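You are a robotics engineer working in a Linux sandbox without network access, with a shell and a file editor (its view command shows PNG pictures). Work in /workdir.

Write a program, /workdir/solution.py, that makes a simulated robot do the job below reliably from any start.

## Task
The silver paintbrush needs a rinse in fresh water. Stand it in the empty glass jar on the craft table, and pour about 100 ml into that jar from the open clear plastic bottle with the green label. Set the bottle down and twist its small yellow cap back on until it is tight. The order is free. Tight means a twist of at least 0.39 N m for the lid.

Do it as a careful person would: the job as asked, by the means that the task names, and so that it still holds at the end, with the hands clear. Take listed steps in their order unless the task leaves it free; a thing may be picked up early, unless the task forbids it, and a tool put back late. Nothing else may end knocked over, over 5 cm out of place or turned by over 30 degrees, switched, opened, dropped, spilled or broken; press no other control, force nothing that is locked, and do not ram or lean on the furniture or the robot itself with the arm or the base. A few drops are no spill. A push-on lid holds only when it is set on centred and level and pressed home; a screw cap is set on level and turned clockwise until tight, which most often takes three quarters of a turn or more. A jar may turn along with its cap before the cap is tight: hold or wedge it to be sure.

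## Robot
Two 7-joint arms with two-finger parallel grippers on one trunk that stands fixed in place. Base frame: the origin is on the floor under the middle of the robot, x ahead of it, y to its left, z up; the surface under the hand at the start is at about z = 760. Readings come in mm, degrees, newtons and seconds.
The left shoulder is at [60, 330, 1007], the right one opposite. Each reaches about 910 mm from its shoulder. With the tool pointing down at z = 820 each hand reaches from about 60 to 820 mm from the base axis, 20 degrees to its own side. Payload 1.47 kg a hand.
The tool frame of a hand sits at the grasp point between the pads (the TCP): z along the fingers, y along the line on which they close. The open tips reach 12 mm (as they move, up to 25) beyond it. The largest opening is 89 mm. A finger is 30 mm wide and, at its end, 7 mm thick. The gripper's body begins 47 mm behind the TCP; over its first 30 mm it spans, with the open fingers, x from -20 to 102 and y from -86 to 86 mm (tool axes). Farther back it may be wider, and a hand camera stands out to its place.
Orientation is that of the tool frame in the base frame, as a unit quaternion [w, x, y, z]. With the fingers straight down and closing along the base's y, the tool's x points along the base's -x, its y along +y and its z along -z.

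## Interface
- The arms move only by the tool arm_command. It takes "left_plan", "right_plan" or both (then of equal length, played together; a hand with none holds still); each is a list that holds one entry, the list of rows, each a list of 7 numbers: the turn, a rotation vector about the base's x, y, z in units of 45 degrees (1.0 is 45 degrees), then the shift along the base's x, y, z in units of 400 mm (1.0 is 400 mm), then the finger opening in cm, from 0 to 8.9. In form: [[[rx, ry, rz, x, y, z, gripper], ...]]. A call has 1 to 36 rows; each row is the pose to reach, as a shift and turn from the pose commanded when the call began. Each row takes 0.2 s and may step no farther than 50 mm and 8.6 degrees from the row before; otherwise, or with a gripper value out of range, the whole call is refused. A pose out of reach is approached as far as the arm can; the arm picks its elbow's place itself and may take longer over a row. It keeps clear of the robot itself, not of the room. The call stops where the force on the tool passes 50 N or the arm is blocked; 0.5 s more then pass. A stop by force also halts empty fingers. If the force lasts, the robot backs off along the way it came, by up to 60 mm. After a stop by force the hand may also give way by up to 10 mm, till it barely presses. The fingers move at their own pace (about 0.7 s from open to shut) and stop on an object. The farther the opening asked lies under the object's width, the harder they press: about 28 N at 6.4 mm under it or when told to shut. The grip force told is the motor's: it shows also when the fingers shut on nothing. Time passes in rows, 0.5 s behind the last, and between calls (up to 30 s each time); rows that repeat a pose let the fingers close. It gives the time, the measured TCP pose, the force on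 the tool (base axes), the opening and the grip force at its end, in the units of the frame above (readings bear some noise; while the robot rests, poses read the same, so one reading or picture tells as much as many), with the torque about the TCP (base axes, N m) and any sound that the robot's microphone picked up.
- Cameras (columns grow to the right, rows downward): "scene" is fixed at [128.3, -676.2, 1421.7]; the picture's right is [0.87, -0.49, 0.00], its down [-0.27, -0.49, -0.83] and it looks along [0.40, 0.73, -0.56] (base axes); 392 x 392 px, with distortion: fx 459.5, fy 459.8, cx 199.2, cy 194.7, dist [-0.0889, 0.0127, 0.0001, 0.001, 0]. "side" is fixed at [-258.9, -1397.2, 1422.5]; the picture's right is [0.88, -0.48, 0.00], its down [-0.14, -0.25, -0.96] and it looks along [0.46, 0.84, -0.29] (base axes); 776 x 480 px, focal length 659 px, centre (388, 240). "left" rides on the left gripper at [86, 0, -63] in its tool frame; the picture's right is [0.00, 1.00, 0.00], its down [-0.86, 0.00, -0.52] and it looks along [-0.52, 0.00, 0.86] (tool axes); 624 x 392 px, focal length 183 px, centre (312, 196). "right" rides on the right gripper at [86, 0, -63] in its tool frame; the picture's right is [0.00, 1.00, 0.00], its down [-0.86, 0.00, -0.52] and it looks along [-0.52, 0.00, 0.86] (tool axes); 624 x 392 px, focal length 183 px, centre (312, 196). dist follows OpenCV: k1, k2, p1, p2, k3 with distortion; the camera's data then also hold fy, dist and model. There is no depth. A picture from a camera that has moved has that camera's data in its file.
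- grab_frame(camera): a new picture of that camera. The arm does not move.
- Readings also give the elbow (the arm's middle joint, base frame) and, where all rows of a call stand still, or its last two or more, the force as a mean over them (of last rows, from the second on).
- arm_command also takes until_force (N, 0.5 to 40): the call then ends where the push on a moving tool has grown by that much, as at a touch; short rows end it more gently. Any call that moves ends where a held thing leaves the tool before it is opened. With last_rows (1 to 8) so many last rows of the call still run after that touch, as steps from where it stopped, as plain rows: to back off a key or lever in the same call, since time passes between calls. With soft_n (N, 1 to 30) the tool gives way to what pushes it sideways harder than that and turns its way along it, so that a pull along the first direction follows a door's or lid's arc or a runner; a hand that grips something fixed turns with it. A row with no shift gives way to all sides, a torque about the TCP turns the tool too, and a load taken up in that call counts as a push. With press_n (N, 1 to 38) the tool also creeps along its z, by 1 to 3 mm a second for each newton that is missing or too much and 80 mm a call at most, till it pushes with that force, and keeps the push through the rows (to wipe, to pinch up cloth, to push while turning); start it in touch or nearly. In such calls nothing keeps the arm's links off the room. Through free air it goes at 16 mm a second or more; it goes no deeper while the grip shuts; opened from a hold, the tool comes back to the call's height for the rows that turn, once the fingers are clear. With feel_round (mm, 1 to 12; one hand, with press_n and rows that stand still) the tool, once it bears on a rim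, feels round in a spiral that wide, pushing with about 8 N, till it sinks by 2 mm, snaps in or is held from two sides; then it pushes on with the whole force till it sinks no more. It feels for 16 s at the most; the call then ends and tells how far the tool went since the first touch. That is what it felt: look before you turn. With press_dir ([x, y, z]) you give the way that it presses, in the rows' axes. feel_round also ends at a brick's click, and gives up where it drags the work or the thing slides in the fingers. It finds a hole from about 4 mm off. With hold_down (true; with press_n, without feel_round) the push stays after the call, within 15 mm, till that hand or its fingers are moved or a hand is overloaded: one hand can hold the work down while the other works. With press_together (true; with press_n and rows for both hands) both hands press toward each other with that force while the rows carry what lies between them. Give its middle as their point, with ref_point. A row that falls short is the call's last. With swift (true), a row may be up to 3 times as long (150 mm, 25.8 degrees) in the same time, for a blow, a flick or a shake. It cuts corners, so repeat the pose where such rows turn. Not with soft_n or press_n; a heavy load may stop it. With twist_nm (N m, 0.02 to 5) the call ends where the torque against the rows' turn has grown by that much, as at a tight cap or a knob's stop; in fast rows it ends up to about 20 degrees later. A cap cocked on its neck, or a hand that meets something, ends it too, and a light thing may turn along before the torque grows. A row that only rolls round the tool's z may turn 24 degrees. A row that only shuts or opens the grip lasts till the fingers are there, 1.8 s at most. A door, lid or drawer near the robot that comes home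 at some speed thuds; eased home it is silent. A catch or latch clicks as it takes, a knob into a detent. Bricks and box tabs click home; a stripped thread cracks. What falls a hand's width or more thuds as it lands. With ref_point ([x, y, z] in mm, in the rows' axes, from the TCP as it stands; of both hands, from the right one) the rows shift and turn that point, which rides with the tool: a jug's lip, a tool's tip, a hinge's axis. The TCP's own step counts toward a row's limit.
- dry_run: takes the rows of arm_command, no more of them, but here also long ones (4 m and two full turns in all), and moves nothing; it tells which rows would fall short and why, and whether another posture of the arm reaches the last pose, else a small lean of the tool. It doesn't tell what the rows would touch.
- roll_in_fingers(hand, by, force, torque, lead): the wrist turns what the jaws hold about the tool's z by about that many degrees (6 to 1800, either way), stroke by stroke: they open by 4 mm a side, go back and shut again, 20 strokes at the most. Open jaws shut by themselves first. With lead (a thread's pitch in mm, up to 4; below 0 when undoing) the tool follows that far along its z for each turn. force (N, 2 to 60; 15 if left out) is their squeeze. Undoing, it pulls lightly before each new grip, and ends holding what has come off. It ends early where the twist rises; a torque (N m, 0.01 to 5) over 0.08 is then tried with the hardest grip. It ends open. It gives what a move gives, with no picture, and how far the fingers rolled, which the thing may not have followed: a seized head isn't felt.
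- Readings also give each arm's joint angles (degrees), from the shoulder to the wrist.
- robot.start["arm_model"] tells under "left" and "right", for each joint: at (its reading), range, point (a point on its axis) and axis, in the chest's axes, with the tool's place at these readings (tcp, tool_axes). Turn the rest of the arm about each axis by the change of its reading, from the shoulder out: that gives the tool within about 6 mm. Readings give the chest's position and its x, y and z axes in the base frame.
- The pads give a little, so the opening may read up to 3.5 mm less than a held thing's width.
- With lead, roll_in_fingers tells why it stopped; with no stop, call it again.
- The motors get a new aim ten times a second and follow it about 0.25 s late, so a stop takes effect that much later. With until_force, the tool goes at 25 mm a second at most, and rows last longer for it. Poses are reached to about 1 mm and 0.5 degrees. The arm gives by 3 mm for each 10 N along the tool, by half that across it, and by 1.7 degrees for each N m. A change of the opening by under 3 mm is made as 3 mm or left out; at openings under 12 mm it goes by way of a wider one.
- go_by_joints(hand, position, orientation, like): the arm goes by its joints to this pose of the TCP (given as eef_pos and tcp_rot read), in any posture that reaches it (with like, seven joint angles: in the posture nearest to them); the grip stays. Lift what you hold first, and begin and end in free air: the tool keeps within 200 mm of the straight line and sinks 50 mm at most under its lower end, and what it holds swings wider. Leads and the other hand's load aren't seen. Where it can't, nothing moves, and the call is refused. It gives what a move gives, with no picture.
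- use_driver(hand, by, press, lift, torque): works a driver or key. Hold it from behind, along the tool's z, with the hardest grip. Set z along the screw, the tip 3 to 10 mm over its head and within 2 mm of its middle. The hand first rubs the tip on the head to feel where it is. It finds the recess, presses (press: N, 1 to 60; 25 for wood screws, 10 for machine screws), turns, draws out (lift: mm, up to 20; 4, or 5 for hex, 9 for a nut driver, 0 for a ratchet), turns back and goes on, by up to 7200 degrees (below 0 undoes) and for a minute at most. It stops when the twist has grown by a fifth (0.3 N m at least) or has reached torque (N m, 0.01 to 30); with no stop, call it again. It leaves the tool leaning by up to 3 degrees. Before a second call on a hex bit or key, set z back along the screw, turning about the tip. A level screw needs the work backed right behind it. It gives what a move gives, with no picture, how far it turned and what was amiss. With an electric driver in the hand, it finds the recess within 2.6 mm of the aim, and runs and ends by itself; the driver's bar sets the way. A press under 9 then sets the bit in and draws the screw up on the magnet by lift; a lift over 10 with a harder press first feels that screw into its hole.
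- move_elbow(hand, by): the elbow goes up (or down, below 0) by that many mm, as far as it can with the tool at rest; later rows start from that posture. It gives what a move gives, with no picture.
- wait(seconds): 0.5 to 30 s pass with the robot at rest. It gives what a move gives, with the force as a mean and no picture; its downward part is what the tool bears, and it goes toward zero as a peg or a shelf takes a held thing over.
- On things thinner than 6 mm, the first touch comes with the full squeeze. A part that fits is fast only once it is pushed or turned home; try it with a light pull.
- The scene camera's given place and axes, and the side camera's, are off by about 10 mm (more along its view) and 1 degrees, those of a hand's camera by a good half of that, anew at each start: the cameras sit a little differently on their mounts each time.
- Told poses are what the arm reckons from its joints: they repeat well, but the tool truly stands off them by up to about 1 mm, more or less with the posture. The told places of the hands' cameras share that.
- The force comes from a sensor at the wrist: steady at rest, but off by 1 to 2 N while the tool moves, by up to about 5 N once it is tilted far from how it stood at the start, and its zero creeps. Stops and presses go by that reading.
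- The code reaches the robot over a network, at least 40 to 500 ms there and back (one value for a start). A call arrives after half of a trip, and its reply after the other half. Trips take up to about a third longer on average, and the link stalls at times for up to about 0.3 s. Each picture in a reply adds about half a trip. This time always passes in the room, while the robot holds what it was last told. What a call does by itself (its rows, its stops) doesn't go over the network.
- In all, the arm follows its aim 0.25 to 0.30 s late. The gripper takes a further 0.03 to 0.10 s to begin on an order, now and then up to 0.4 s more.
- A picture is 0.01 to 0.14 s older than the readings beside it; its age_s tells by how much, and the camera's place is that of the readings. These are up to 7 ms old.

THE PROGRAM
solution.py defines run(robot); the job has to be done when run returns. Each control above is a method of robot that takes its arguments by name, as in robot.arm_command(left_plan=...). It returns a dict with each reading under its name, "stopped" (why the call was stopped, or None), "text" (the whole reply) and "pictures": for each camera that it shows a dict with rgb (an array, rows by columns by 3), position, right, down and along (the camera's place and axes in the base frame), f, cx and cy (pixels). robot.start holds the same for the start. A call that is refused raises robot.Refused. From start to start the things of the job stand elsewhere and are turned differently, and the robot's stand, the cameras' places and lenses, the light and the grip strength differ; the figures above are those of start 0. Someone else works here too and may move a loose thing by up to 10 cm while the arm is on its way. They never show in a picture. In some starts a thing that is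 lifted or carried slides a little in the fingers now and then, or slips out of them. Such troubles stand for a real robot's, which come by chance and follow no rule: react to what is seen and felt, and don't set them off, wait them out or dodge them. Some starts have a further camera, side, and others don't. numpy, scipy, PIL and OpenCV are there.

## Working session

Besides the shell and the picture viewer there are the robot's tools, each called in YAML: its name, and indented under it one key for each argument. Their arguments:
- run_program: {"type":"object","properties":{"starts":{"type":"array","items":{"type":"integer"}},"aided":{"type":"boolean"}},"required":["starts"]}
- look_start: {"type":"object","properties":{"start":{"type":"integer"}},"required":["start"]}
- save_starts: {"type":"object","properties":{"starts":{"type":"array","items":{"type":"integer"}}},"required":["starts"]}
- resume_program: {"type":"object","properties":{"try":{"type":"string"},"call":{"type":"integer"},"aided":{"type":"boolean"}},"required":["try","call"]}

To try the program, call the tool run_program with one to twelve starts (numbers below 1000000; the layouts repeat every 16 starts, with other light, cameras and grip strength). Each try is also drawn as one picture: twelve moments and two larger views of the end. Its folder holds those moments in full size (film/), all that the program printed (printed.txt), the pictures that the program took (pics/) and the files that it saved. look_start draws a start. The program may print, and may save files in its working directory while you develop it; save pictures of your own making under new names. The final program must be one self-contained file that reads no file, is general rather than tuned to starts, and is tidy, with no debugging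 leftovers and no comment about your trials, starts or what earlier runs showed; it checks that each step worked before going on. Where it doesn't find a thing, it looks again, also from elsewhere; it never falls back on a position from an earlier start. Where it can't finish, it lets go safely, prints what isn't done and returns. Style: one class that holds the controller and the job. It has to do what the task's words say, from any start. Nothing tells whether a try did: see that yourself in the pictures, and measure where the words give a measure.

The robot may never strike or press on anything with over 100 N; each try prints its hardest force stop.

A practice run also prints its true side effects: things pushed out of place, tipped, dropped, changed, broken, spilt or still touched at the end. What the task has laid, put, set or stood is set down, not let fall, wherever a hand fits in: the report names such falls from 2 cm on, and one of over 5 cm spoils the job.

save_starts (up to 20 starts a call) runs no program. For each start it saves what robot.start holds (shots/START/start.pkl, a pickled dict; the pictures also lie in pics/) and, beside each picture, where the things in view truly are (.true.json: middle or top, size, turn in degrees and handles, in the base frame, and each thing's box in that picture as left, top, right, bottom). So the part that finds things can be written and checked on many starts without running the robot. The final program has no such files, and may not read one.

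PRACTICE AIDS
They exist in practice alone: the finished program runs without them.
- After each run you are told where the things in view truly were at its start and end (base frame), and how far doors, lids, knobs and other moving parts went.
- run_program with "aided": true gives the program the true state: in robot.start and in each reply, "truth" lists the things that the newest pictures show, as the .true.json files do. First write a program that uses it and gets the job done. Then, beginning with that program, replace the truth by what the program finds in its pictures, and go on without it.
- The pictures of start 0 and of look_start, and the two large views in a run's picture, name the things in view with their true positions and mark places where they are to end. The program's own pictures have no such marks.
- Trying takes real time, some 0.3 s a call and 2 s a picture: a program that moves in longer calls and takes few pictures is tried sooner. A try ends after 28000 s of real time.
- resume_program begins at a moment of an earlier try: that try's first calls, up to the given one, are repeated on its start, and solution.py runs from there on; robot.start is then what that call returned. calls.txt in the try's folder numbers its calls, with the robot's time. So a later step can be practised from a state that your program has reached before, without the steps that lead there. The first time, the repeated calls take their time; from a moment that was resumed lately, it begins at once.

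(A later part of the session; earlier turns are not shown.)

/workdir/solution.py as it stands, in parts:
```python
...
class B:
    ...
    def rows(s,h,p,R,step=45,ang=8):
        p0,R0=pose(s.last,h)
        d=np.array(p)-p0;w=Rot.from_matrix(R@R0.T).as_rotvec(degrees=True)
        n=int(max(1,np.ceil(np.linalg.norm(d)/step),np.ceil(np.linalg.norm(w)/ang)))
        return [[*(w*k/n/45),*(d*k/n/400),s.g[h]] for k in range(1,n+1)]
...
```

View /workdir/dev/m.png

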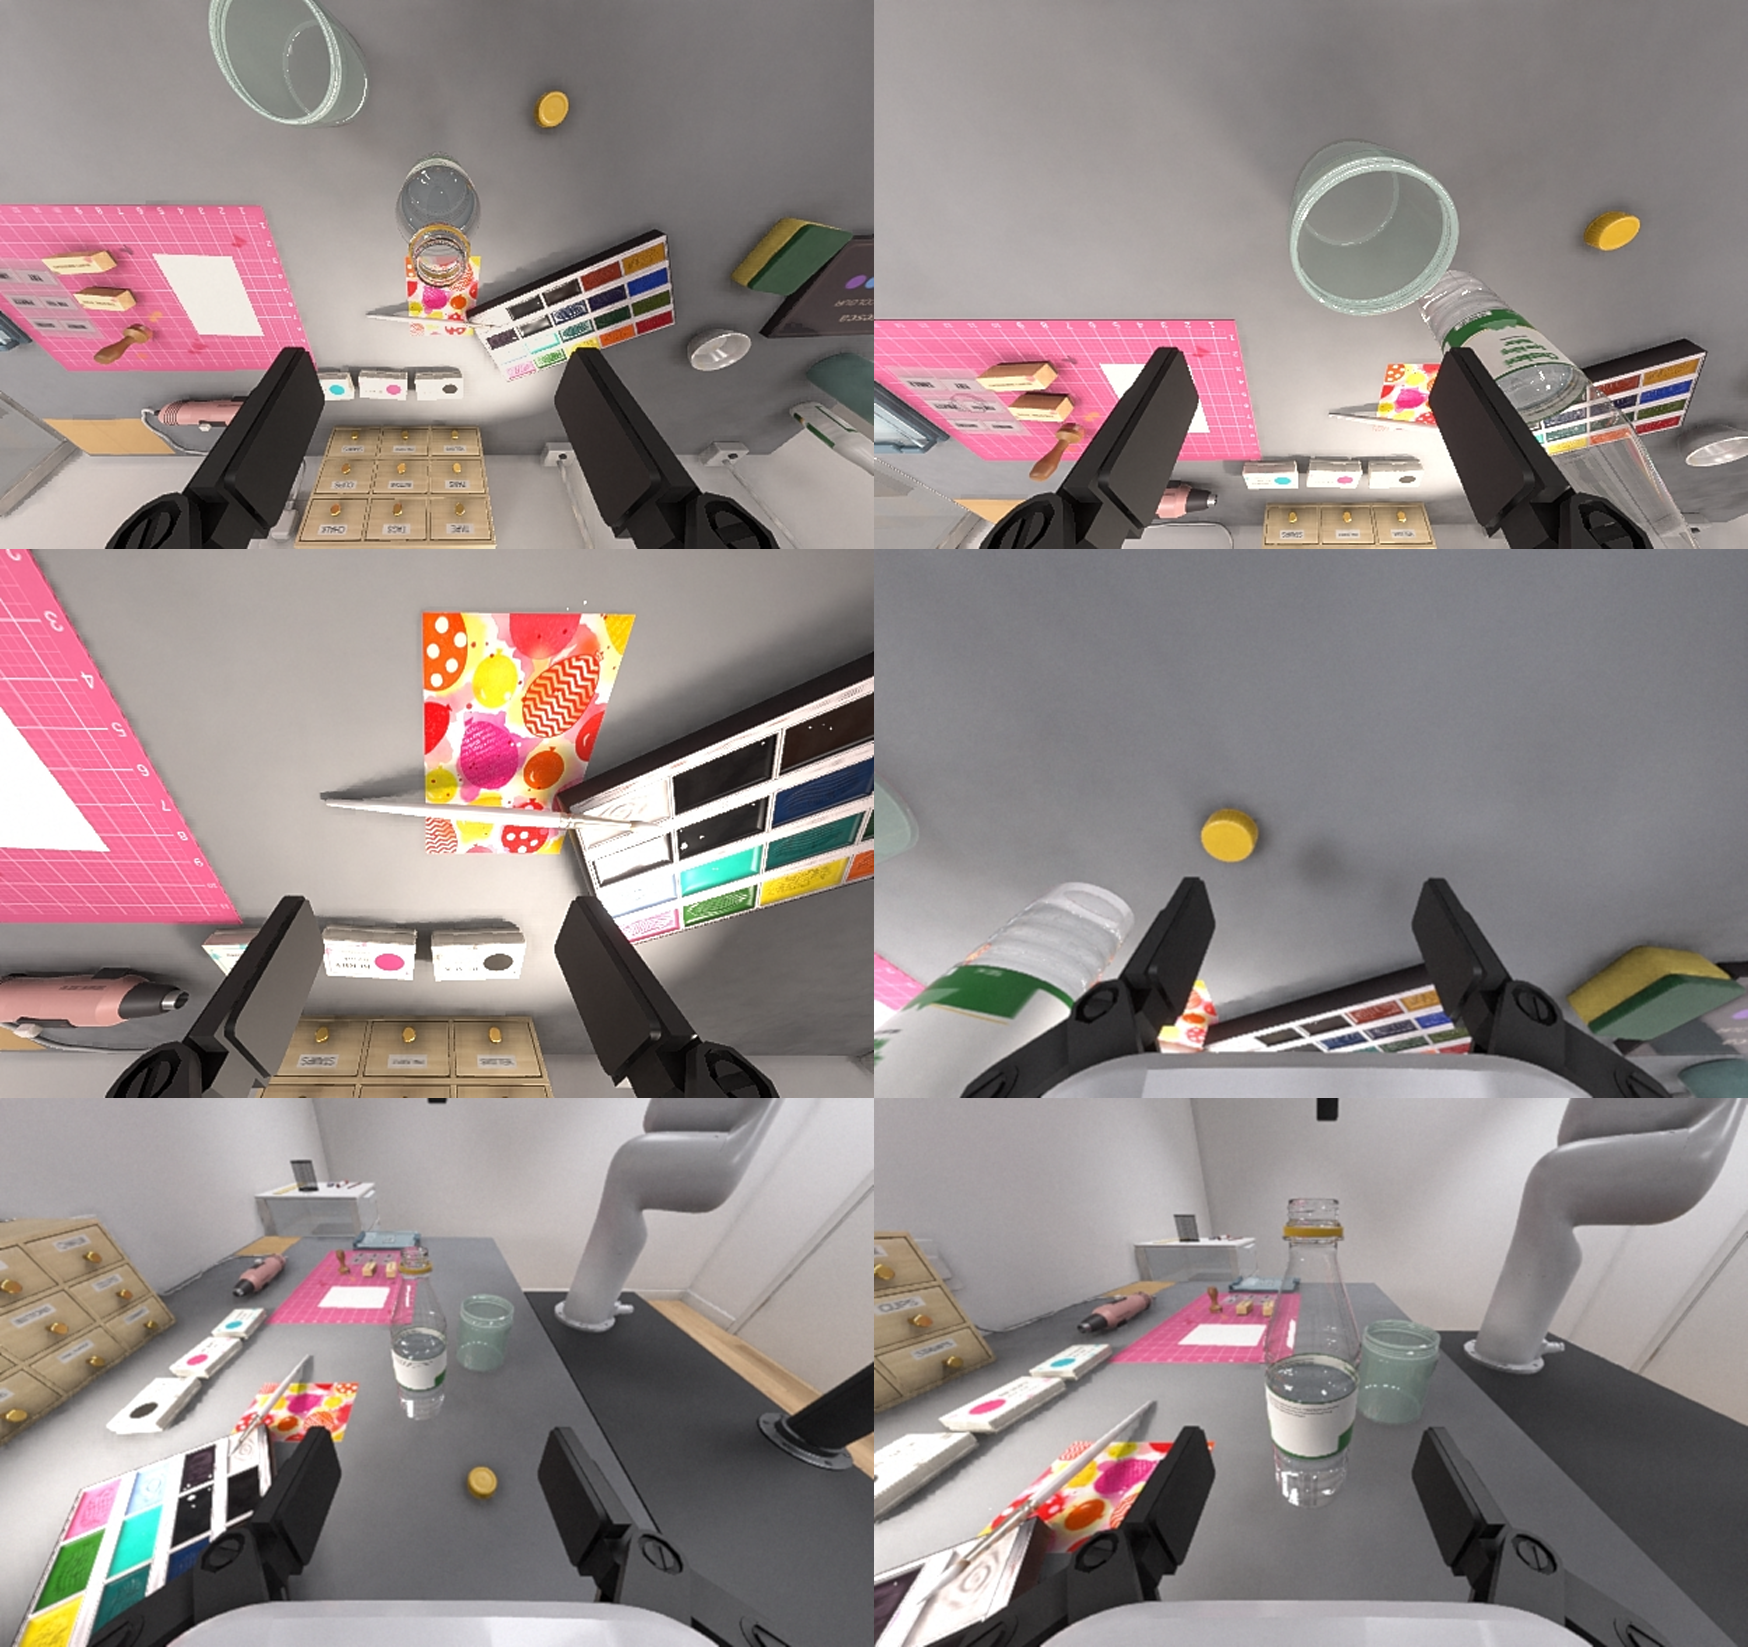

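View /workdir/runs/002_start0/pics/029_side.png

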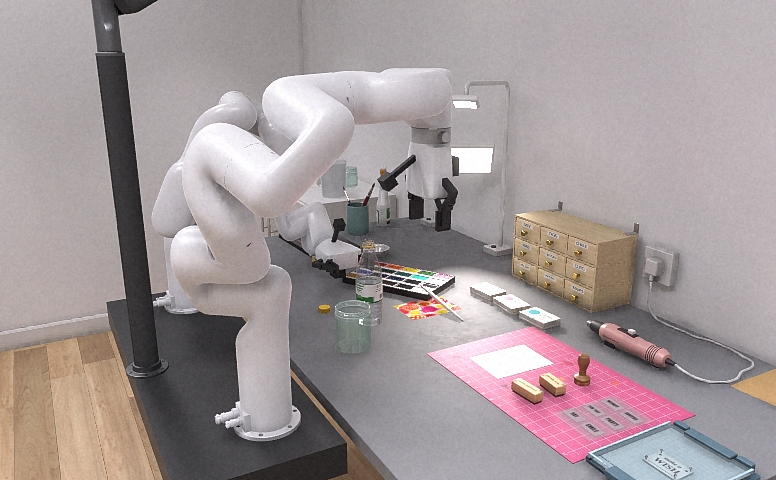

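```bash
cd /workdir; cat > dev/kin.py <<'EOF'
import numpy as np, pickle
from scipy.spatial.transform import Rotation as Rot
np.set_printoptions(precision=1,suppress=True,linewidth=200)
def tool(z,x):
    z=np.array(z,float);z/=np.linalg.norm(z);x=np.array(x,float);x-=z*(x@z);x/=np.linalg.norm(x)
    return np.c_[x,np.cross(z,x),z]
def turn(ax,deg):
    ax=np.array(ax,float);return Rot.from_rotvec(ax/np.linalg.norm(ax)*np.radians(deg)).as_matrix()
class Arm:
    def __init__(s,start,h):
        m=start['arm_model'][h];c=np.array(start['chest position'])
        s.q0=np.radians(m['at']);s.lim=np.radians(m['range']);s.P=np.array(m['point'])+c
        s.A=np.array(m['axis']);s.A/=np.linalg.norm(s.A,axis=1)[:,None]
        s.tcp=np.array(m['tcp'])+c;s.R0=np.array(m['tool_axes']).T
        s.K=np.array([np.cross(np.eye(3),a) for a in s.A]);s.K2=s.K@s.K
    def fk(s,q):
        d=q-s.q0;R=np.eye(3);t=np.zeros(3);P=np.zeros((7,3));A=np.zeros((7,3))
        E=np.eye(3)+np.sin(d)[:,None,None]*s.K+(1-np.cos(d))[:,None,None]*s.K2
        for i in range(7):
            P[i]=R@s.P[i]+t;A[i]=R@s.A[i]
            R=R@E[i];t=P[i]-R@s.P[i]
        return R@s.tcp+t,R@s.R0,P,A
    def ik(s,q,p,R,it=8):
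        q=q.copy()
        for k in range(it):
            p1,R1,P,A=s.fk(q)
            e=np.r_[(p-p1)/300,Rot.from_matrix(R@R1.T).as_rotvec()]
            if np.abs(e).max()<1e-3:break
            J=np.r_[np.cross(A,p1-P).T/300,A.T]
            q=np.clip(q+J.T@np.linalg.solve(J@J.T+1e-4*np.eye(6),e),*s.lim.T)
        return q,np.abs(e).max()
    def follow(s,q,p,R):
        p0,R0,_,_=s.fk(q);w=Rot.from_matrix(R@R0.T).as_rotvec()
        n=int(max(1,np.linalg.norm(p-p0)/30,np.linalg.norm(w)/0.1))+1
        for k in range(1,n+1):
            q,e=s.ik(q,p0+(p-p0)*k/n,Rot.from_rotvec(w*k/n).as_matrix()@R0)
        return q,e
if __name__=='__main__':
    st=pickle.load(open('/workdir/shots/0/start.pkl','rb'))
    D=tool([0,0,-1],[-1,0,0])
    a=Arm(st,'left');q=a.q0
    for p,R,real in [([382,200,1150],D,[30.7, -23.1, -6.4, 109.3, -2.5, 93.7, -155.4]),([350,120,1050],D,[34.5, -23.7, 1.1, 126.4, 0.5, 77.3, -144.7]),([350,120,830],D,[34.8, -7.3, 1.1, 150.4, 0.3, 37.2, -144.3]),([400,250,1100],D,[27.6, -25.2, -11.0, 119.0, -4.5, 85.6, -162.1]),([400,150,950],tool([0,-1,-0.2],[0,0,1]),[20.4, -1.5, -29.7, 147.1, 75.3, 85.2, -145.9]),([421,40,880],tool([0,-1,0],[0,0,1]),[25.0, 24.7, -18.1, 139.2, 100.3, 94.8, -161.8])]:
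        q,e=a.follow(q,np.array(p,float),R);print(np.degrees(q),np.array(real),e,a.fk(np.radians(real))[0],a.fk(np.radians(real))[2][[3,5]].ravel())
    a=Arm(st,'right');q=a.q0
    for p,real in [([440,-47,1030],[70.9, -1.0, -34.1, 107.5, -0.4, 73.5, -142.9]),([350,-156,1030],[67.5, -32.3, -28.9, 132.1, -15.3, 77.1, -134.4]),([350,-186,920],[63.6, -31.3, -34.9, 149.0, -20.2, 59.1, -136.4]),([350,-186,1050],[64.8, -36.2, -28.4, 131.2, -16.7, 81.6, -136.2]),([626,-80,1050],[46.9, 37.7, -41.5, 57.9, 23.8, 92.1, -167.3]),([626,-80,870],[52.9, 40.3, -39.4, 85.2, 27.0, 64.2, -172.1]),([626,-80,1050],[47.6, 36.8, -41.9, 59.5, 23.5, 91.0, -167.5]),([400,-350,1100],[53.7, -37.7, -38.9, 119.0, -22.4, 91.9, -159.3])]:
        q,e=a.follow(q,np.array(p,float),D);print(np.degrees(q),np.array(real),e,a.fk(np.radians(real))[0])
EOF
python3 dev/kin.py
```

```text
[  30.8  -23.1   -6.4  109.2   -2.5   93.8 -155.3] [  30.7  -23.1   -6.4  109.3   -2.5   93.7 -155.4] 1.7469076772158587e-06 [ 382.   200.1 1149.4] [   5.5  369.2 1297.   313.1  231.9 1396.3]
[  34.3  -23.6    1.3  126.3    0.6   77.3 -144.6] [  34.5  -23.7    1.1  126.4    0.5   77.3 -144.7] 5.304914956620147e-06 [ 349.8  120.5 1050. ] [   2.1  368.6 1296.4  288.   164.7 1296.8]
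[  34.2   -7.4    1.7  150.5    0.4   36.9 -144.4] [  34.8   -7.3    1.1  150.4    0.3   37.2 -144.3] 1.276419252311219e-05 [349.5 120.5 829.8] [  71.7  320.7 1304.3  288.9  164.3 1077. ]
[  26.6  -25.1  -10.1  118.9   -4.3   85.9 -162.3] [  27.6  -25.2  -11.   119.    -4.5   85.6 -162.1] 5.767652317748191e-06 [ 400.7  249.5 1099.7] [  -4.5  375.  1294.1  327.8  274.  1346.2]
[  19.8   -1.4  -29.2  147.3   75.6   85.2 -146.3] [  20.4   -1.5  -29.7  147.1   75.3   85.2 -145.9] 2.560246346850666e-06 [400.1 150.1 950.6] [ 104.7  341.1 1301.2  358.5  379.6 1061.5]
[  25.6   24.4  -18.7  139.5  100.5   94.6 -161.7] [  25.    24.7  -18.1  139.2  100.3   94.8 -161.8] 1.1325080937144186e-05 [421.5  40.1 879.5] [ 219.   273.9 1252.4  398.2  287.2  950.7]
[  73.3   -1.2  -36.2  107.7   -0.8   73.3 -142.7] [  70.9   -1.   -34.1  107.5   -0.4   73.5 -142.9] 9.76046730007359e-06 [ 440.5  -47.4 1029.9]
[  68.8  -32.6  -29.9  132.1  -16.    77.5 -133.4] [  67.5  -32.3  -28.9  132.1  -15.3   77.1 -134.4] 1.079690414626254e-05 [ 350.4 -155.4 1030.6]
[  65.6  -32.   -36.8  148.8  -21.6   59.6 -135.4] [  63.6  -31.3  -34.9  149.   -20.2   59.1 -136.4] 1.4401623844570001e-05 [ 349.5 -185.4  919.9]
[  66.5  -36.4  -29.7  130.8  -17.3   82.2 -135.7] [  64.8  -36.2  -28.4  131.2  -16.7   81.6 -136.2] 5.235192103699792e-06 [ 349.8 -185.5 1049.9]
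[  49.4   38.   -45.8   59.2   26.2   92.  -168.6] [  46.9   37.7  -41.5   57.9   23.8   92.1 -167.3] 0.0002707956272562721 [ 627.2  -78.6 1049.8]
[  55.3   42.2  -43.5   84.7   30.5   65.4 -173.6] [  52.9   40.3  -39.4   85.2   27.    64.2 -172.1] 1.0423355725303433e-05 [625.  -79.8 871.1]
[  49.4   38.1  -45.8   59.1   26.3   92.  -168.6] [  47.6   36.8  -41.9   59.5   23.5   91.  -167.5] 3.910403659271348e-05 [ 627.   -80.8 1050.6]
[  59.7  -40.8  -41.6  118.6  -25.8   93.8 -156. ] [  53.7  -37.7  -38.9  119.   -22.4   91.9 -159.3] 1.0962635474501704e-05 [ 399.7 -350.2 1099.9]
```

```bash
cd /workdir; cat > dev/t1.py <<'EOF'
from kin import *
st=pickle.load(open('/workdir/shots/0/start.pkl','rb'))
a=Arm(st,'left')
B=np.array([421,-47,760.]);J=np.array([324,-156,760.]);Z=np.array([0,0,1.])
def dirv(a):return np.array([np.cos(np.radians(a)),np.sin(np.radians(a)),0])
for az in (-60,-75,-90,-110):
  for paz in (-60,-90,-120):
    d=dirv(az);R=tool(d-0.12*Z,Z);G=B+Z*90+d*6
    q=a.q0;o=[]
    for p,RR in [(G-d*110+Z*200,R),(G-d*110,R),(G,R),(G+Z*120,R)]:
        q,e=a.follow(q,p,RR);o.append((np.degrees(q),e))
    dd=dirv(paz);lip=R.T@(B+Z*213+d*12-G)
    for th in (0,30,60,80,100):
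        RR=turn(np.cross(Z,dd),th)@turn(Z,paz-az)@R
        L=J-dd*(10 if th>50 else 40)+Z*(125+max(0,80-th)*2.5)
        q,e=a.follow(q,L-RR@lip,RR);o.append((np.degrees(q),e))
    print(az,paz,max(e for q,e in o)<2e-3,o[2][0],o[4][0],o[-1][0])
EOF
cd dev; python3 t1.py
```

```text
-60 -60 False [  35.    18.5    2.   147.5  155.7   70.1 -174.9] [  43.4   -8.4   19.5  153.2  175.    48.2 -175. ] [  40.5   43.4   37.5   77.5  159.   -83.9 -161.1]
-60 -90 False [  35.    18.5    2.   147.5  155.7   70.1 -174.9] [  37.6   -0.3    4.   146.6  123.1   62.3 -152.1] [ 38.5   9.9  20.5 113.3 -12.6  72.5 -25.5]
-60 -120 False [  35.    18.5    2.   147.5  155.7   70.1 -174.9] [  31.6   19.4   -1.   121.4   86.4   84.6 -140.6] [ 63.6  13.7  -9.3 109.1 -14.5  65.2 -58.6]
-75 -60 False [  38.5   21.8   -9.2  142.5  132.7   74.5 -165.9] [  51.6   -8.1   11.1  153.2  175.    48.1 -175. ] [  39.9   43.6   38.6   77.5  158.4  -84.1 -160.6]
-75 -90 True [  38.5   21.8   -9.2  142.5  132.7   74.5 -165.9] [  45.6   -0.3   -3.9  146.6  123.1   62.3 -152.1] [ 46.1   9.5  12.4 113.4 -11.2  72.2 -26.5]
-75 -120 True [  38.5   21.8   -9.2  142.5  132.7   74.5 -165.9] [  38.9   19.6   -9.   121.4   87.9   86.8 -140.7] [ 71.7  14.2 -18.1 109.2 -12.2  64.7 -60.2]
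-90 -60 False [  32.2   26.6   -8.9  134.   111.8   79.  -160.1] [  49.    -8.1   13.8  153.2  175.    48.1 -175. ] [  40.    43.6   38.4   77.5  158.4  -84.1 -160.6]
-90 -90 True [  32.2   26.6   -8.9  134.   111.8   79.  -160.1] [  42.8   -0.3   -1.1  146.6  123.1   62.3 -152.1] [ 43.5   9.6  15.2 113.4 -11.7  72.3 -26.2]
-90 -120 True [  32.2   26.6   -8.9  134.   111.8   79.  -160.1] [  36.3   19.5   -6.2  121.4   87.3   86.  -140.6] [ 68.8  14.  -14.9 109.2 -13.   64.9 -59.6]
-110 -60 False [  25.8   35.    -6.5  118.4   89.1   87.  -153.2] [  45.3   -8.3   17.6  153.2  175.    48.1 -175. ] [  40.3   43.4   37.8   77.5  158.8  -84.  -161. ]
-110 -90 True [  25.8   35.    -6.5  118.4   89.1   87.  -153.2] [  39.    -0.3    2.7  146.6  123.1   62.3 -152.1] [ 39.8   9.8  19.1 113.3 -12.3  72.4 -25.6]
-110 -120 True [  25.8   35.    -6.5  118.4   89.1   87.  -153.2] [  32.8   19.4   -2.4  121.4   86.6   84.9 -140.6] [ 64.9  13.8 -10.7 109.1 -14.1  65.1 -58.8]
```

```bash
cd /workdir; cat > dev/base.py <<'EOF'
import numpy as np, pickle, time, os
from scipy.spatial.transform import Rotation as Rot
np.set_printoptions(precision=2,suppress=True,linewidth=200)
Z=np.array([0,0,1.])
def dirv(a):return np.array([np.cos(np.radians(a)),np.sin(np.radians(a)),0])
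def turn(ax,deg):
    ax=np.array(ax,float);return Rot.from_rotvec(ax/np.linalg.norm(ax)*np.radians(deg)).as_matrix()
def pose(r,h):
    return np.array(r[h+'_eef_pos'],float), Rot.from_quat(r[h+'_tcp_rot'],scalar_first=True).as_matrix()
def tool(z,x):
    z=np.array(z,float);z/=np.linalg.norm(z);x=np.array(x,float);x-=z*(x@z);x/=np.linalg.norm(x)
    return np.c_[x,np.cross(z,x),z]
D=tool([0,0,-1],[-1,0,0])
class B:
    def __init__(s,robot):
        s.r=robot;s.last=robot.start;s.g={h:(8.9 if s.last[h+'_gripper_force']<5 else 0) for h in ('left','right')};s.log=[]
        s.cmd={h:pose(s.last,h) for h in s.g}
    def show(s,tag,h):
        l=s.last;print(tag,h,l['t'],l['stopped'],l[h+'_eef_pos'],'F',l.get(h+'_mean force',l[h+'_wrist_force']),'M',l[h+'_moment'],'w',l[h+'_gripper_width'],l[h+'_gripper_force'],l[h+'_joint angles'] if tag!='W' else '',[x for x in l['text'].split('\n') if not x.startswith(('left','right','t:','chest'))] or '')
    def path(s,h,poses,step=45,ang=8,hold=0,**k):
        p0,R0=s.cmd[h];pa,Ra=p0,R0;rows=[]
        for p,R in poses:
            p=np.array(p,float);d=p-pa;w=Rot.from_matrix(R@Ra.T).as_rotvec()
            n=int(max(1,np.ceil(np.linalg.norm(d)/step),np.ceil(np.degrees(np.linalg.norm(w))/ang)))
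            for i in range(1,n+1):
                Ri=Rot.from_rotvec(w*i/n).as_matrix()@Ra
                rows.append([*(Rot.from_matrix(Ri@R0.T).as_rotvec(degrees=True)/45),*((pa+d*i/n-p0)/400),s.g[h]])
            pa,Ra=p,R
        rows+=[rows[-1]]*hold
        s.last=s.r.arm_command(**{h+'_plan':[rows]},**k)
        s.cmd[h]=(pa,Ra) if not s.last['stopped'] and 'press_n' not in k else pose(s.last,h)
        s.show('GO',h);return s.last
    def go(s,h,p,R,**k): return s.path(h,[(p,R)],**k)
    def grip(s,h,g):
        s.g[h]=g;s.last=s.r.arm_command(**{h+'_plan':[[[0,0,0,0,0,0,g]]]});s.show('GRIP',h)
    def wait(s,h,t):
        s.last=s.r.wait(seconds=t);s.show('W',h);return np.array(s.last[h+'_mean force'])
    def pic(s,c):
        r=s.r.grab_frame(camera=c)
        s.log.append((c,{k:v for k,v in s.last.items() if k!='pictures'},dict(r['pictures'][c]),r.get('truth')))
        print('PIC',c,[t for t in r.get('truth',[]) if t['name'] in('water bottle','lid')])
        return r
    def save(s): pickle.dump(s.log,open('log.pkl','wb'))
EOF
cat dev/base.py > solution.py; cat >> solution.py <<'EOF'
def run(robot):
    b=B(robot);h='left'
    Bo=np.array([421,-47,760.]);J=np.array([324,-156,760.])
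    b.go('right',[400,-450,1100],D)
    b.go('right',[520,-430,900],tool([-0.55,0.8,-0.1],Z))
    az=-100;d=dirv(az);R=tool(d-0.12*Z,Z);G=Bo+Z*85+d*6
    b.go(h,G-d*110+Z*200,R);b.go(h,G-d*110,R);b.pic('left');b.pic('right')
    b.go(h,G-d*110+Z*60,R);b.wait(h,3);b.wait(h,3);b.go(h,G-d*110,R)
    b.go(h,G,R,step=25);b.wait(h,3);b.grip(h,0);b.wait(h,2);b.pic('left')
    b.go(h,G+Z*60,R,step=20)
    for i in range(5):b.wait(h,3)
    b.wait(h,20);b.wait(h,20)
    lip=R.T@(Bo+Z*213+d*12-G)
    def P(th):
        RR=turn(np.cross(Z,d),th)@R
        L=J-d*(12+max(0,50-th)*0.8)+Z*(122+max(0,85-th)*1.0+max(0,50-th)*2.8)
        return L-RR@lip,RR
    b.go(h,G+Z*130,R,step=20)
    b.go(h,*P(0),step=20);b.wait(h,3)
    b.path(h,[P(t) for t in range(5,55,5)],step=20);b.wait(h,3);b.pic('right')
    for th in (60,65,70,74,77,80,82,84,86,88):
        b.go(h,*P(th),ang=1.5);print('TH',th)
        b.wait(h,2);b.wait(h,2);b.wait(h,2)
        if th>=74:b.pic('right')
    b.path(h,[P(t) for t in range(85,45,-5)],step=20);b.wait(h,3)
    b.path(h,[P(t) for t in range(45,-5,-5)],step=20);b.wait(h,3)
    b.go(h,G+Z*130,R,step=20);b.go(h,G+Z*60,R,step=20);b.wait(h,3);b.wait(h,3)
    b.go(h,G+Z*8,R,step=20)
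    b.go(h,G-Z*10,R,step=3,until_force=4);b.wait(h,1)
    b.pic('right');b.pic('left')
    b.save()
EOF
```

```text
(no output)
```

run_program:
  starts: [0]
  aided: true

```text
start 0: the program ran to its end; ended at 229 s after 89 calls; force stops 1, the hardest at 50 N; side effects: water bottle is still touched; picture: runs/003_start0/film.png
truly, at the start (base frame, mm): round paintbrush middle [626.0, -52.0, 777.0], turned 90.0 degrees; rinse jar top [324.0, -156.0, 765.0], turned -31.0 degrees; water bottle middle [421.0, -47.0, 866.0], turned -77.0 degrees; rinsing jar middle [324.0, -156.0, 810.0], turned -31.0 degrees; lid middle [350.0, 70.0, 766.0], turned -90.0 degrees
truly, at the end (base frame, mm): round paintbrush middle [626.0, -52.0, 777.0], turned 90.0 degrees; rinse jar top [317.0, -163.0, 765.0], turned -23.0 degrees; water bottle middle [424.0, -44.0, 871.0], turned -86.0 degrees; rinsing jar middle [317.0, -163.0, 810.0], turned -23.0 degrees; happy birthday stamp middle [525.0, -520.0, 774.0], turned -86.0 degrees; blank card middle [595.0, -385.0, 762.0], turned -92.0 degrees; thank you stamp middle [585.0, -525.0, 774.0], turned -96.0 degrees; pink craft mat middle [605.0, -494.0, 761.0], turned -90.0 degrees; lid middle [351.0, 83.0, 766.0], turned -93.0 degrees; ink blending tool middle [660.0, -530.0, 793.0], turned -90.0 degrees; balloon card middle [596.0, -38.0, 760.0], turned -90.0 degrees; clear yay stamp middle [556.0, -618.0, 764.0], turned -94.0 degrees; white paint pan middle [626.0, 37.0, 774.0], turned -60.0 degrees; black paint pan middle [598.0, 85.0, 774.0], turned -60.0 degrees; clear for you stamp middle [602.0, -621.0, 764.0], turned -94.0 degrees; sepia paint pan middle [571.0, 133.0, 774.0], turned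 -60.0 degrees
 N']
W left 207.2 None [345.8, -45.0, 842.2] F [-1.91, -1.9, 4.86] M [0.36, 0.08, 0.14] w 58.4 27.1  ['stops so far: 1, the hardest at 50 N']
GO left 209.9 None [335.2, -98.0, 978.1] F [-0.5, 0.0, -3.9] M [-0.15, 0.03, 0.07] w 58.4 27.1 [30.4, 2.1, 4.1, 141.2, 105.9, 69.6, -144.5] ['stops so far: 1, the hardest at 50 N']
W left 213.6 None [335.2, -98.1, 978.5] F [-0.46, -0.08, -3.81] M [-0.14, 0.03, 0.05] w 58.4 27.0  ['stops so far: 1, the hardest at 50 N']
GO left 215.3 None [421.1, -52.3, 974.0] F [-0.6, -0.2, -3.3] M [-0.06, 0.01, 0.08] w 58.4 27.9 [23.3, 11.2, -1.8, 130.5, 95.0, 77.4, -141.4] ['stops so far: 1, the hardest at 50 N']
GO left 216.8 None [420.9, -52.6, 904.2] F [-0.5, -0.3, -3.6] M [-0.1, 0.02, 0.07] w 58.4 27.3 [25.2, 21.5, -4.1, 129.2, 97.3, 79.5, -150.3] ['stops so far: 1, the hardest at 50 N']
W left 220.5 None [420.6, -52.6, 904.4] F [-0.45, -0.34, -3.5] M [-0.14, 0.03, 0.06] w 58.4 27.2  ['stops so far: 1, the hardest at 50 N']
W left 224.1 None [420.6, -52.6, 904.4] F [-0.46, -0.32, -3.53] M [-0.16, 0.03, 0.05] w 58.4 26.9  ['stops so far: 1, the hardest at 50 N']
GO left 225.4 None [421.2, -57.3, 869.9] F [-6.9, 0.4, 28.9] M [0.48, 0.9, 0.08] w 58.8 28.8 [24.5, 28.0, -3.2, 126.7, 98.3, 80.9, -154.4] ['stops so far: 1, the hardest at 50 N']
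GO left 226.6 stopped in row 3 (left hand): the force on the tool changed by as much as was asked; the commanded pose now lies on the row's line, as far along as the tool got [422.0, -57.5, 868.7] F [-0.7, 0.0, -3.8] M [-0.15, 0.03, 0.08] w 58.4 27.1 [24.4, 28.2, -3.0, 126.6, 98.2, 80.7, -154.6] ['stops so far: 1, the hardest at 50 N', "stopped in row 3 (left hand): the force on the tool changed by as much as was asked; the commanded pose now lies on the row's line, as far along as the tool got"]
W left 228.2 None [422.0, -57.6, 869.0] F [-0.48, -0.13, -3.83] M [-0.14, 0.03, 0.06] w 58.4 26.7  ['stops so far: 1, the hardest at 50 N']
PIC right [{'name': 'water bottle', 'centre': [424.0, -44.0, 871.0], 'size': [64.0, 64.0, 213.0], 'yaw': -86.0, 'tilt': 9, 'foot_top_z': [760.0, 982.0]}, {'name': 'lid', 'centre': [351.0, 83.0, 766.0], 'size': [32.0, 32.0, 13.0], 'yaw': -93.0, 'tilt': 0, 'foot_top_z': [760.0, 773.0]}]
PIC left [{'name': 'water bottle', 'centre': [424.0, -44.0, 871.0], 'size': [64.0, 64.0, 213.0], 'yaw': -86.0, 'tilt': 9, 'foot_top_z': [760.0, 982.0]}, {'name': 'lid', 'centre': [351.0, 83.0, 766.0], 'size': [32.0, 32.0, 13.0], 'yaw': -93.0, 'tilt': 0, 'foot_top_z': [760.0, 773.0]}]
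```

```bash
cd /workdir; sed "s/\['stops so far[^]]*\]//" runs/003_start0/printed.txt | cut -c1-260 | grep -v '^PIC.*lid' | head -90; grep ^PIC runs/003_start0/printed.txt | cut -c1-170
```

```text
GO right 2.2 None [399.8, -450.3, 1099.7] F [0.0, 0.0, -0.2] M [0.0, -0.01, 0.0] w 88.8 0.1 [59.8, -47.0, -49.5, 114.4, -34.2, 98.7, -164.4] 
GO right 5.5 None [520.3, -430.1, 900.0] F [0.4, -0.4, 0.0] M [0.02, -0.01, 0.03] w 88.8 0.2 [131.1, -84.1, -120.7, 40.7, 4.7, 133.8, -116.7] 
GO left 9.0 None [439.9, 55.9, 1044.6] F [-0.5, 0.0, 0.0] M [0.01, 0.0, 0.07] w 88.8 0.1 [20.5, 1.8, -16.1, 130.5, 81.6, 89.7, -132.9] 
GO left 10.7 None [439.8, 55.2, 844.6] F [-0.1, -0.2, -0.5] M [-0.06, 0.03, 0.0] w 88.8 0.0 [19.3, 31.7, -14.9, 127.3, 87.3, 92.3, -158.6] 
GO left 12.3 None [438.7, 55.9, 904.2] F [-0.5, 0.1, -0.7] M [-0.1, 0.03, 0.04] w 88.8 0.0 [19.7, 21.4, -15.5, 130.5, 85.3, 91.1, -151.6] 
W left 16.0 None [439.0, 55.9, 904.3] F [-0.35, -0.03, -0.64] M [-0.11, 0.03, 0.06] w 88.8 0.1  
W left 19.7 None [439.0, 55.9, 904.3] F [-0.36, 0.0, -0.64] M [-0.09, 0.03, 0.02] w 88.8 0.1  
GO left 20.8 None [439.2, 55.4, 844.7] F [-0.2, 0.1, -0.4] M [-0.04, 0.03, 0.03] w 88.8 0.0 [18.2, 31.5, -13.8, 127.3, 86.9, 91.8, -158.5] 
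GO left 22.5 None [420.3, -53.0, 845.1] F [-0.5, -0.3, -0.5] M [-0.05, 0.02, 0.05] w 88.8 0.0 [27.8, 31.4, -7.0, 126.3, 99.7, 82.6, -157.0] 
W left 26.1 None [420.0, -52.8, 845.1] F [-0.37, -0.15, -0.26] M [0.0, 0.01, 0.06] w 88.8 0.1  
GRIP left 28.1 None [420.2, -52.7, 845.4] F [-0.41, 0.06, -0.09] M [-0.09, 0.02, 0.02] w 60.1 27.2 [27.8, 31.3, -7.0, 126.4, 99.8, 82.6, -157.1] 
W left 30.7 None [420.2, -52.7, 845.4] F [-0.48, 0.14, -0.32] M [-0.03, 0.0, 0.06] w 60.1 27.5  
GO left 32.8 None [419.8, -52.6, 904.3] F [-0.3, 0.0, -3.0] M [0.0, 0.01, 0.03] w 58.8 28.0 [27.9, 21.8, -7.0, 129.1, 97.6, 80.9, -150.2] 
W left 36.5 None [419.8, -52.6, 904.7] F [-0.43, -0.13, -3.42] M [-0.05, 0.02, 0.02] w 58.8 27.6  
W left 40.1 None [419.8, -52.6, 904.7] F [-0.42, -0.15, -3.43] M [-0.08, 0.02, 0.06] w 58.8 27.2  
W left 43.8 None [419.8, -52.6, 904.7] F [-0.39, -0.13, -3.43] M [-0.06, 0.02, 0.03] w 58.8 27.6  
W left 47.5 None [419.8, -52.6, 904.7] F [-0.35, -0.15, -3.4] M [-0.1, 0.03, 0.02] w 58.8 27.2  
W left 51.1 None [419.8, -52.6, 904.7] F [-0.33, -0.11, -3.38] M [-0.05, 0.02, 0.03] w 58.8 27.3  
W left 71.7 None [419.8, -52.6, 904.7] F [-0.38, -0.11, -3.36] M [-0.04, 0.01, 0.06] w 58.8 27.5  
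W left 92.4 None [419.8, -52.6, 904.7] F [-0.33, -0.12, -3.37] M [-0.03, 0.01, 0.03] w 58.8 27.5  
GO left 93.9 None [420.0, -52.3, 974.7] F [0.0, 0.0, -3.3] M [-0.03, 0.03, -0.01] w 58.4 27.8 [28.0, 11.5, -6.9, 130.4, 95.3, 78.9, -141.2] 
GO left 95.6 None [333.5, -98.4, 978.3] F [-0.4, -0.2, -2.9] M [0.03, 0.01, 0.05] w 58.4 28.1 [34.5, 2.1, 0.0, 141.2, 105.8, 70.1, -144.5] 
W left 99.2 None [334.0, -98.2, 978.5] F [0.05, -0.38, -2.96] M [0.01, 0.02, 0.01] w 58.4 27.2  
GO left 102.2 stopped in row 10 (left hand): the force on the tool passed its limit at 50 N (the readings are from after the stop); the commanded pose is now the measured one [343.3, -62.5, 870.3] F [-0.2, -1.4, -2.9] M [-0.03, 0.01, -0.01] w 59.1 27.9 [41.7, 
W left 105.9 None [344.1, -62.3, 870.4] F [-0.88, -1.0, -0.23] M [-0.01, 0.07, 0.03] w 58.8 28.1  
GO left 108.5 None [348.2, -38.4, 859.0] F [-2.7, -9.9, 16.0] M [0.23, 0.05, 0.11] w 58.8 28.1 [42.6, 2.2, 5.0, 138.5, 38.2, 29.6, -84.7] 
TH 60
W left 111.1 None [348.6, -37.5, 858.5] F [-2.65, -9.4, 16.03] M [0.29, 0.02, 0.1] w 58.8 27.9  
W left 113.8 None [348.2, -37.1, 858.0] F [-2.51, -8.67, 15.9] M [0.35, 0.01, 0.12] w 58.8 27.9  
W left 116.5 None [348.2, -37.0, 857.5] F [-2.81, -8.61, 14.39] M [0.27, -0.03, 0.12] w 58.8 27.9  
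GO left 118.0 None [347.4, -26.3, 852.1] F [0.4, -0.6, -3.3] M [-0.09, 0.09, -0.02] w 58.4 26.8 [43.0, 2.4, 4.4, 138.5, 28.3, 31.0, -75.8] 
TH 65
W left 120.7 None [347.4, -26.8, 852.6] F [0.23, -0.42, -3.29] M [-0.11, 0.05, -0.01] w 58.4 27.0  
W left 123.3 None [347.4, -26.8, 852.6] F [0.23, -0.4, -3.3] M [-0.09, 0.09, -0.02] w 58.4 27.1  
W left 126.0 None [347.5, -26.8, 852.6] F [0.22, -0.38, -3.32] M [-0.15, 0.06, 0.0] w 58.4 26.9  
GO left 127.6 None [348.3, -23.7, 857.9] F [-0.3, -0.2, -3.5] M [-0.16, -0.01, 0.01] w 58.4 27.2 [43.6, 2.3, 4.1, 136.3, 18.2, 34.8, -66.5] 
TH 70
W left 130.4 None [348.4, -23.7, 857.9] F [-0.36, -0.14, -3.36] M [-0.19, -0.04, 0.02] w 58.4 27.0  
W left 133.0 None [348.3, -23.7, 857.9] F [-0.36, -0.18, -3.37] M [-0.14, -0.02, 0.01] w 58.4 27.1  
W left 135.7 None [348.4, -23.7, 857.9] F [-0.37, -0.18, -3.35] M [-0.14, -0.05, 0.02] w 58.4 27.3  
GO left 137.0 None [349.2, -21.4, 862.9] F [-0.3, -0.1, -3.3] M [-0.15, -0.01, 0.01] w 58.4 26.7 [44.1, 2.4, 4.1, 134.4, 11.7, 38.1, -60.4] 
TH 74
W left 139.6 None [349.2, -21.3, 862.7] F [-0.25, -0.05, -3.21] M [-0.16, -0.02, 0.01] w 58.4 26.7  
W left 142.3 None [349.2, -21.3, 862.7] F [-0.23, -0.04, -3.19] M [-0.16, 0.0, 0.01] w 58.4 27.4  
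W left 145.0 None [349.2, -21.3, 862.7] F [-0.21, -0.03, -3.19] M [-0.15, 0.0, 0.01] w 58.4 27.3  
GO left 146.5 None [349.0, -20.1, 866.6] F [0.0, 0.1, -3.2] M [-0.19, 0.03, 0.0] w 58.4 27.0 [44.6, 2.7, 4.2, 132.8, 6.8, 40.8, -56.0] 
TH 77
W left 149.1 None [349.2, -20.1, 866.6] F [-0.15, 0.1, -3.24] M [-0.19, 0.01, 0.0] w 58.4 26.9  
W left 151.8 None [349.2, -20.1, 866.6] F [-0.12, 0.07, -3.21] M [-0.18, -0.01, 0.0] w 58.4 27.2  
W left 154.4 None [349.2, -20.1, 866.6] F [-0.13, 0.06, -3.22] M [-0.15, -0.01, 0.0] w 58.4 27.0  
GO left 155.7 None [349.1, -18.4, 870.1] F [-0.3, -0.2, -3.3] M [-0.15, -0.03, 0.0] w 58.4 27.1 [45.1, 3.0, 4.3, 131.2, 3.2, 43.7, -52.7] 
TH 80
W left 158.4 None [349.3, -18.4, 870.1] F [-0.32, -0.38, -3.42] M [-0.16, 0.0, 0.0] w 58.4 27.2  
W left 161.1 None [349.3, -18.4, 870.2] F [-0.33, -0.36, -3.43] M [-0.13, 0.0, 0.0] w 58.4 27.6  
W left 163.7 None [349.3, -18.4, 870.1] F [-0.34, -0.33, -3.43] M [-0.15, -0.03, 0.0] w 58.4 27.2  
GO left 165.1 None [349.5, -18.5, 872.5] F [0.0, -0.1, -3.7] M [-0.15, 0.02, 0.0] w 58.4 27.4 [45.4, 3.6, 4.5, 129.6, 1.0, 46.0, -50.5] 
TH 82
W left 167.7 None [349.3, -18.7, 872.5] F [-0.23, 0.09, -3.42] M [-0.18, -0.01, 0.0] w 58.4 26.9  
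W left 170.4 None [349.3, -18.7, 872.5] F [-0.26, 0.1, -3.42] M [-0.17, -0.02, 0.0] w 58.4 27.3  
W left 173.0 None [349.3, -18.7, 872.5] F [-0.26, 0.11, -3.44] M [-0.18, -0.03, 0.0] w 58.4 27.0  
GO left 174.4 None [349.5, -17.7, 874.8] F [-0.3, -0.6, -3.2] M [-0.09, -0.03, 0.0] w 58.4 27.1 [45.9, 4.1, 4.7, 128.2, -1.5, 48.3, -48.1] 
TH 84
W left 177.0 None [349.5, -17.6, 874.7] F [-0.37, -0.36, -3.2] M [-0.12, -0.06, 0.01] w 58.4 27.0  
W left 179.7 None [349.5, -17.6, 874.7] F [-0.4, -0.4, -3.19] M [-0.1, 0.02, 0.01] w 58.4 26.6  
W left 182.4 None [349.5, -17.6, 874.7] F [-0.37, -0.37, -3.17] M [-0.14, -0.06, 0.01] w 58.4 26.9  
GO left 183.7 None [349.0, -17.6, 878.7] F [-0.5, 0.1, -3.1] M [-0.19, -0.06, 0.0] w 58.4 27.0 [46.3, 4.7, 4.9, 126.4, -3.2, 51.1, -46.6] 
TH 86
W left 186.3 None [349.0, -17.7, 878.5] F [-0.44, 0.02, -3.31] M [-0.18, -0.07, 0.0] w 58.4 27.5  
W left 188.9 None [349.0, -17.7, 878.5] F [-0.43, 0.01, -3.32] M [-0.19, -0.05, 0.0] w 58.4 26.3  
W left 191.6 None [349.0, -17.7, 878.5] F [-0.44, 0.01, -3.31] M [-0.19, -0.03, 0.0] w 58.4 27.3  
GO left 192.9 None [349.0, -17.6, 882.6] F [-0.2, -0.3, -2.9] M [-0.13, -0.01, 0.0] w 58.4 27.2 [46.7, 5.0, 5.0, 125.1, -4.8, 53.1, -45.0] 
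TH 88
W left 195.6 None [349.1, -17.5, 882.5] F [-0.31, -0.22, -2.84] M [-0.13, -0.03, 0.0] w 58.4 26.5  
W left 198.2 None [349.1, -17.5, 882.5] F [-0.32, -0.26, -2.82] M [-0.15, -0.04, 0.0] w 58.4 27.1  
W left 200.9 None [349.1, -17.5, 882.5] F [-0.34, -0.27, -2.86] M [-0.1, -0.03, 0.0] w 58.4 26.5  
GO left 203.5 None [345.7, -44.8, 842.6] F [-2.0, -1.9, 5.5] M [0.49, 0.08, 0.17] w 58.4 27.4 [39.4, 5.0, 7.8, 139.3, 61.3, 28.2, -106.1] 
W left 207.2 None [345.8, -45.0, 842.2] F [-1.91, -1.9, 4.86] M [0.36, 0.08, 0.14] w 58.4 27.1  
GO left 209.9 None [335.2, -98.0, 978.1] F [-0.5, 0.0, -3.9] M [-0.15, 0.03, 0.07] w 58.4 27.1 [30.4, 2.1, 4.1, 141.2, 105.9, 69.6, -144.5] 
W left 213.6 None [335.2, -98.1, 978.5] F [-0.46, -0.08, -3.81] M [-0.14, 0.03, 0.05] w 58.4 27.0  
GO left 215.3 None [421.1, -52.3, 974.0] F [-0.6, -0.2, -3.3] M [-0.06, 0.01, 0.08] w 58.4 27.9 [23.3, 11.2, -1.8, 130.5, 95.0, 77.4, -141.4] 
GO left 216.8 None [420.9, -52.6, 904.2] F [-0.5, -0.3, -3.6] M [-0.1, 0.02, 0.07] w 58.4 27.3 [25.2, 21.5, -4.1, 129.2, 97.3, 79.5, -150.3] 
W left 220.5 None [420.6, -52.6, 904.4] F [-0.45, -0.34, -3.5] M [-0.14, 0.03, 0.06] w 58.4 27.2  
W left 224.1 None [420.6, -52.6, 904.4] F [-0.46, -0.32, -3.53] M [-0.16, 0.03, 0.05] w 58.4 26.9  
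GO left 225.4 None [421.2, -57.3, 869.9] F [-6.9, 0.4, 28.9] M [0.48, 0.9, 0.08] w 58.8 28.8 [24.5, 28.0, -3.2, 126.7, 98.3, 80.9, -154.4] 
GO left 226.6 stopped in row 3 (left hand): the force on the tool changed by as much as was asked; the commanded pose now lies on the row's line, as far along as the tool got [422.0, -57.5, 868.7] F [-0.7, 0.0, -3.8] M [-0.15, 0.03, 0.08] w 58.4 27.1 [24.4, 28
W left 228.2 None [422.0, -57.6, 869.0] F [-0.48, -0.13, -3.83] M [-0.14, 0.03, 0.06] w 58.4 26.7  
PIC left [{'name': 'water bottle', 'centre': [421.0, -47.0, 866.0], 'size': [64.0, 64.0, 213.0], 'yaw': -77.0, 'tilt': 0, 'foot_top_z': [760.0, 973.0]}, {'name': 'lid', '
PIC right [{'name': 'water bottle', 'centre': [421.0, -47.0, 866.0], 'size': [64.0, 64.0, 213.0], 'yaw': -77.0, 'tilt': 0, 'foot_top_z': [760.0, 973.0]}, {'name': 'lid', 
PIC left [{'name': 'water bottle', 'centre': [421.0, -47.0, 866.0], 'size': [64.0, 64.0, 213.0], 'yaw': -77.0, 'tilt': 0, 'foot_top_z': [760.0, 973.0]}, {'name': 'lid', '
PIC right [{'name': 'water bottle', 'centre': [347.0, -45.0, 864.0], 'size': [64.0, 64.0, 213.0], 'yaw': -84.0, 'tilt': 31, 'foot_top_z': [753.0, 975.0]}, {'name': 'lid',
PIC right [{'name': 'water bottle', 'centre': [352.0, -4.0, 866.0], 'size': [64.0, 64.0, 213.0], 'yaw': -72.0, 'tilt': 59, 'foot_top_z': [778.0, 953.0]}, {'name': 'lid', 
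PIC right [{'name': 'water bottle', 'centre': [352.0, -3.0, 870.0], 'size': [64.0, 64.0, 213.0], 'yaw': -70.0, 'tilt': 62, 'foot_top_z': [786.0, 954.0]}, {'name': 'lid', 
PIC right [{'name': 'water bottle', 'centre': [352.0, -1.0, 875.0], 'size': [64.0, 64.0, 213.0], 'yaw': -67.0, 'tilt': 65, 'foot_top_z': [795.0, 955.0]}, {'name': 'lid', 
PIC right [{'name': 'water bottle', 'centre': [352.0, -2.0, 878.0], 'size': [64.0, 64.0, 213.0], 'yaw': -65.0, 'tilt': 67, 'foot_top_z': [800.0, 955.0]}, {'name': 'lid', 
PIC right [{'name': 'water bottle', 'centre': [352.0, -1.0, 881.0], 'size': [64.0, 64.0, 213.0], 'yaw': -63.0, 'tilt': 69, 'foot_top_z': [806.0, 955.0]}, {'name': 'lid', 
PIC right [{'name': 'water bottle', 'centre': [352.0, -1.0, 885.0], 'size': [64.0, 64.0, 213.0], 'yaw': -61.0, 'tilt': 71, 'foot_top_z': [814.0, 956.0]}, {'name': 'lid', 
PIC right [{'name': 'water bottle', 'centre': [352.0, -1.0, 890.0], 'size': [64.0, 64.0, 213.0], 'yaw': -58.0, 'tilt': 73, 'foot_top_z': [821.0, 958.0]}, {'name': 'lid', 
PIC right [{'name': 'water bottle', 'centre': [424.0, -44.0, 871.0], 'size': [64.0, 64.0, 213.0], 'yaw': -86.0, 'tilt': 9, 'foot_top_z': [760.0, 982.0]}, {'name': 'lid', 
PIC left [{'name': 'water bottle', 'centre': [424.0, -44.0, 871.0], 'size': [64.0, 64.0, 213.0], 'yaw': -86.0, 'tilt': 9, 'foot_top_z': [760.0, 982.0]}, {'name': 'lid', '
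```

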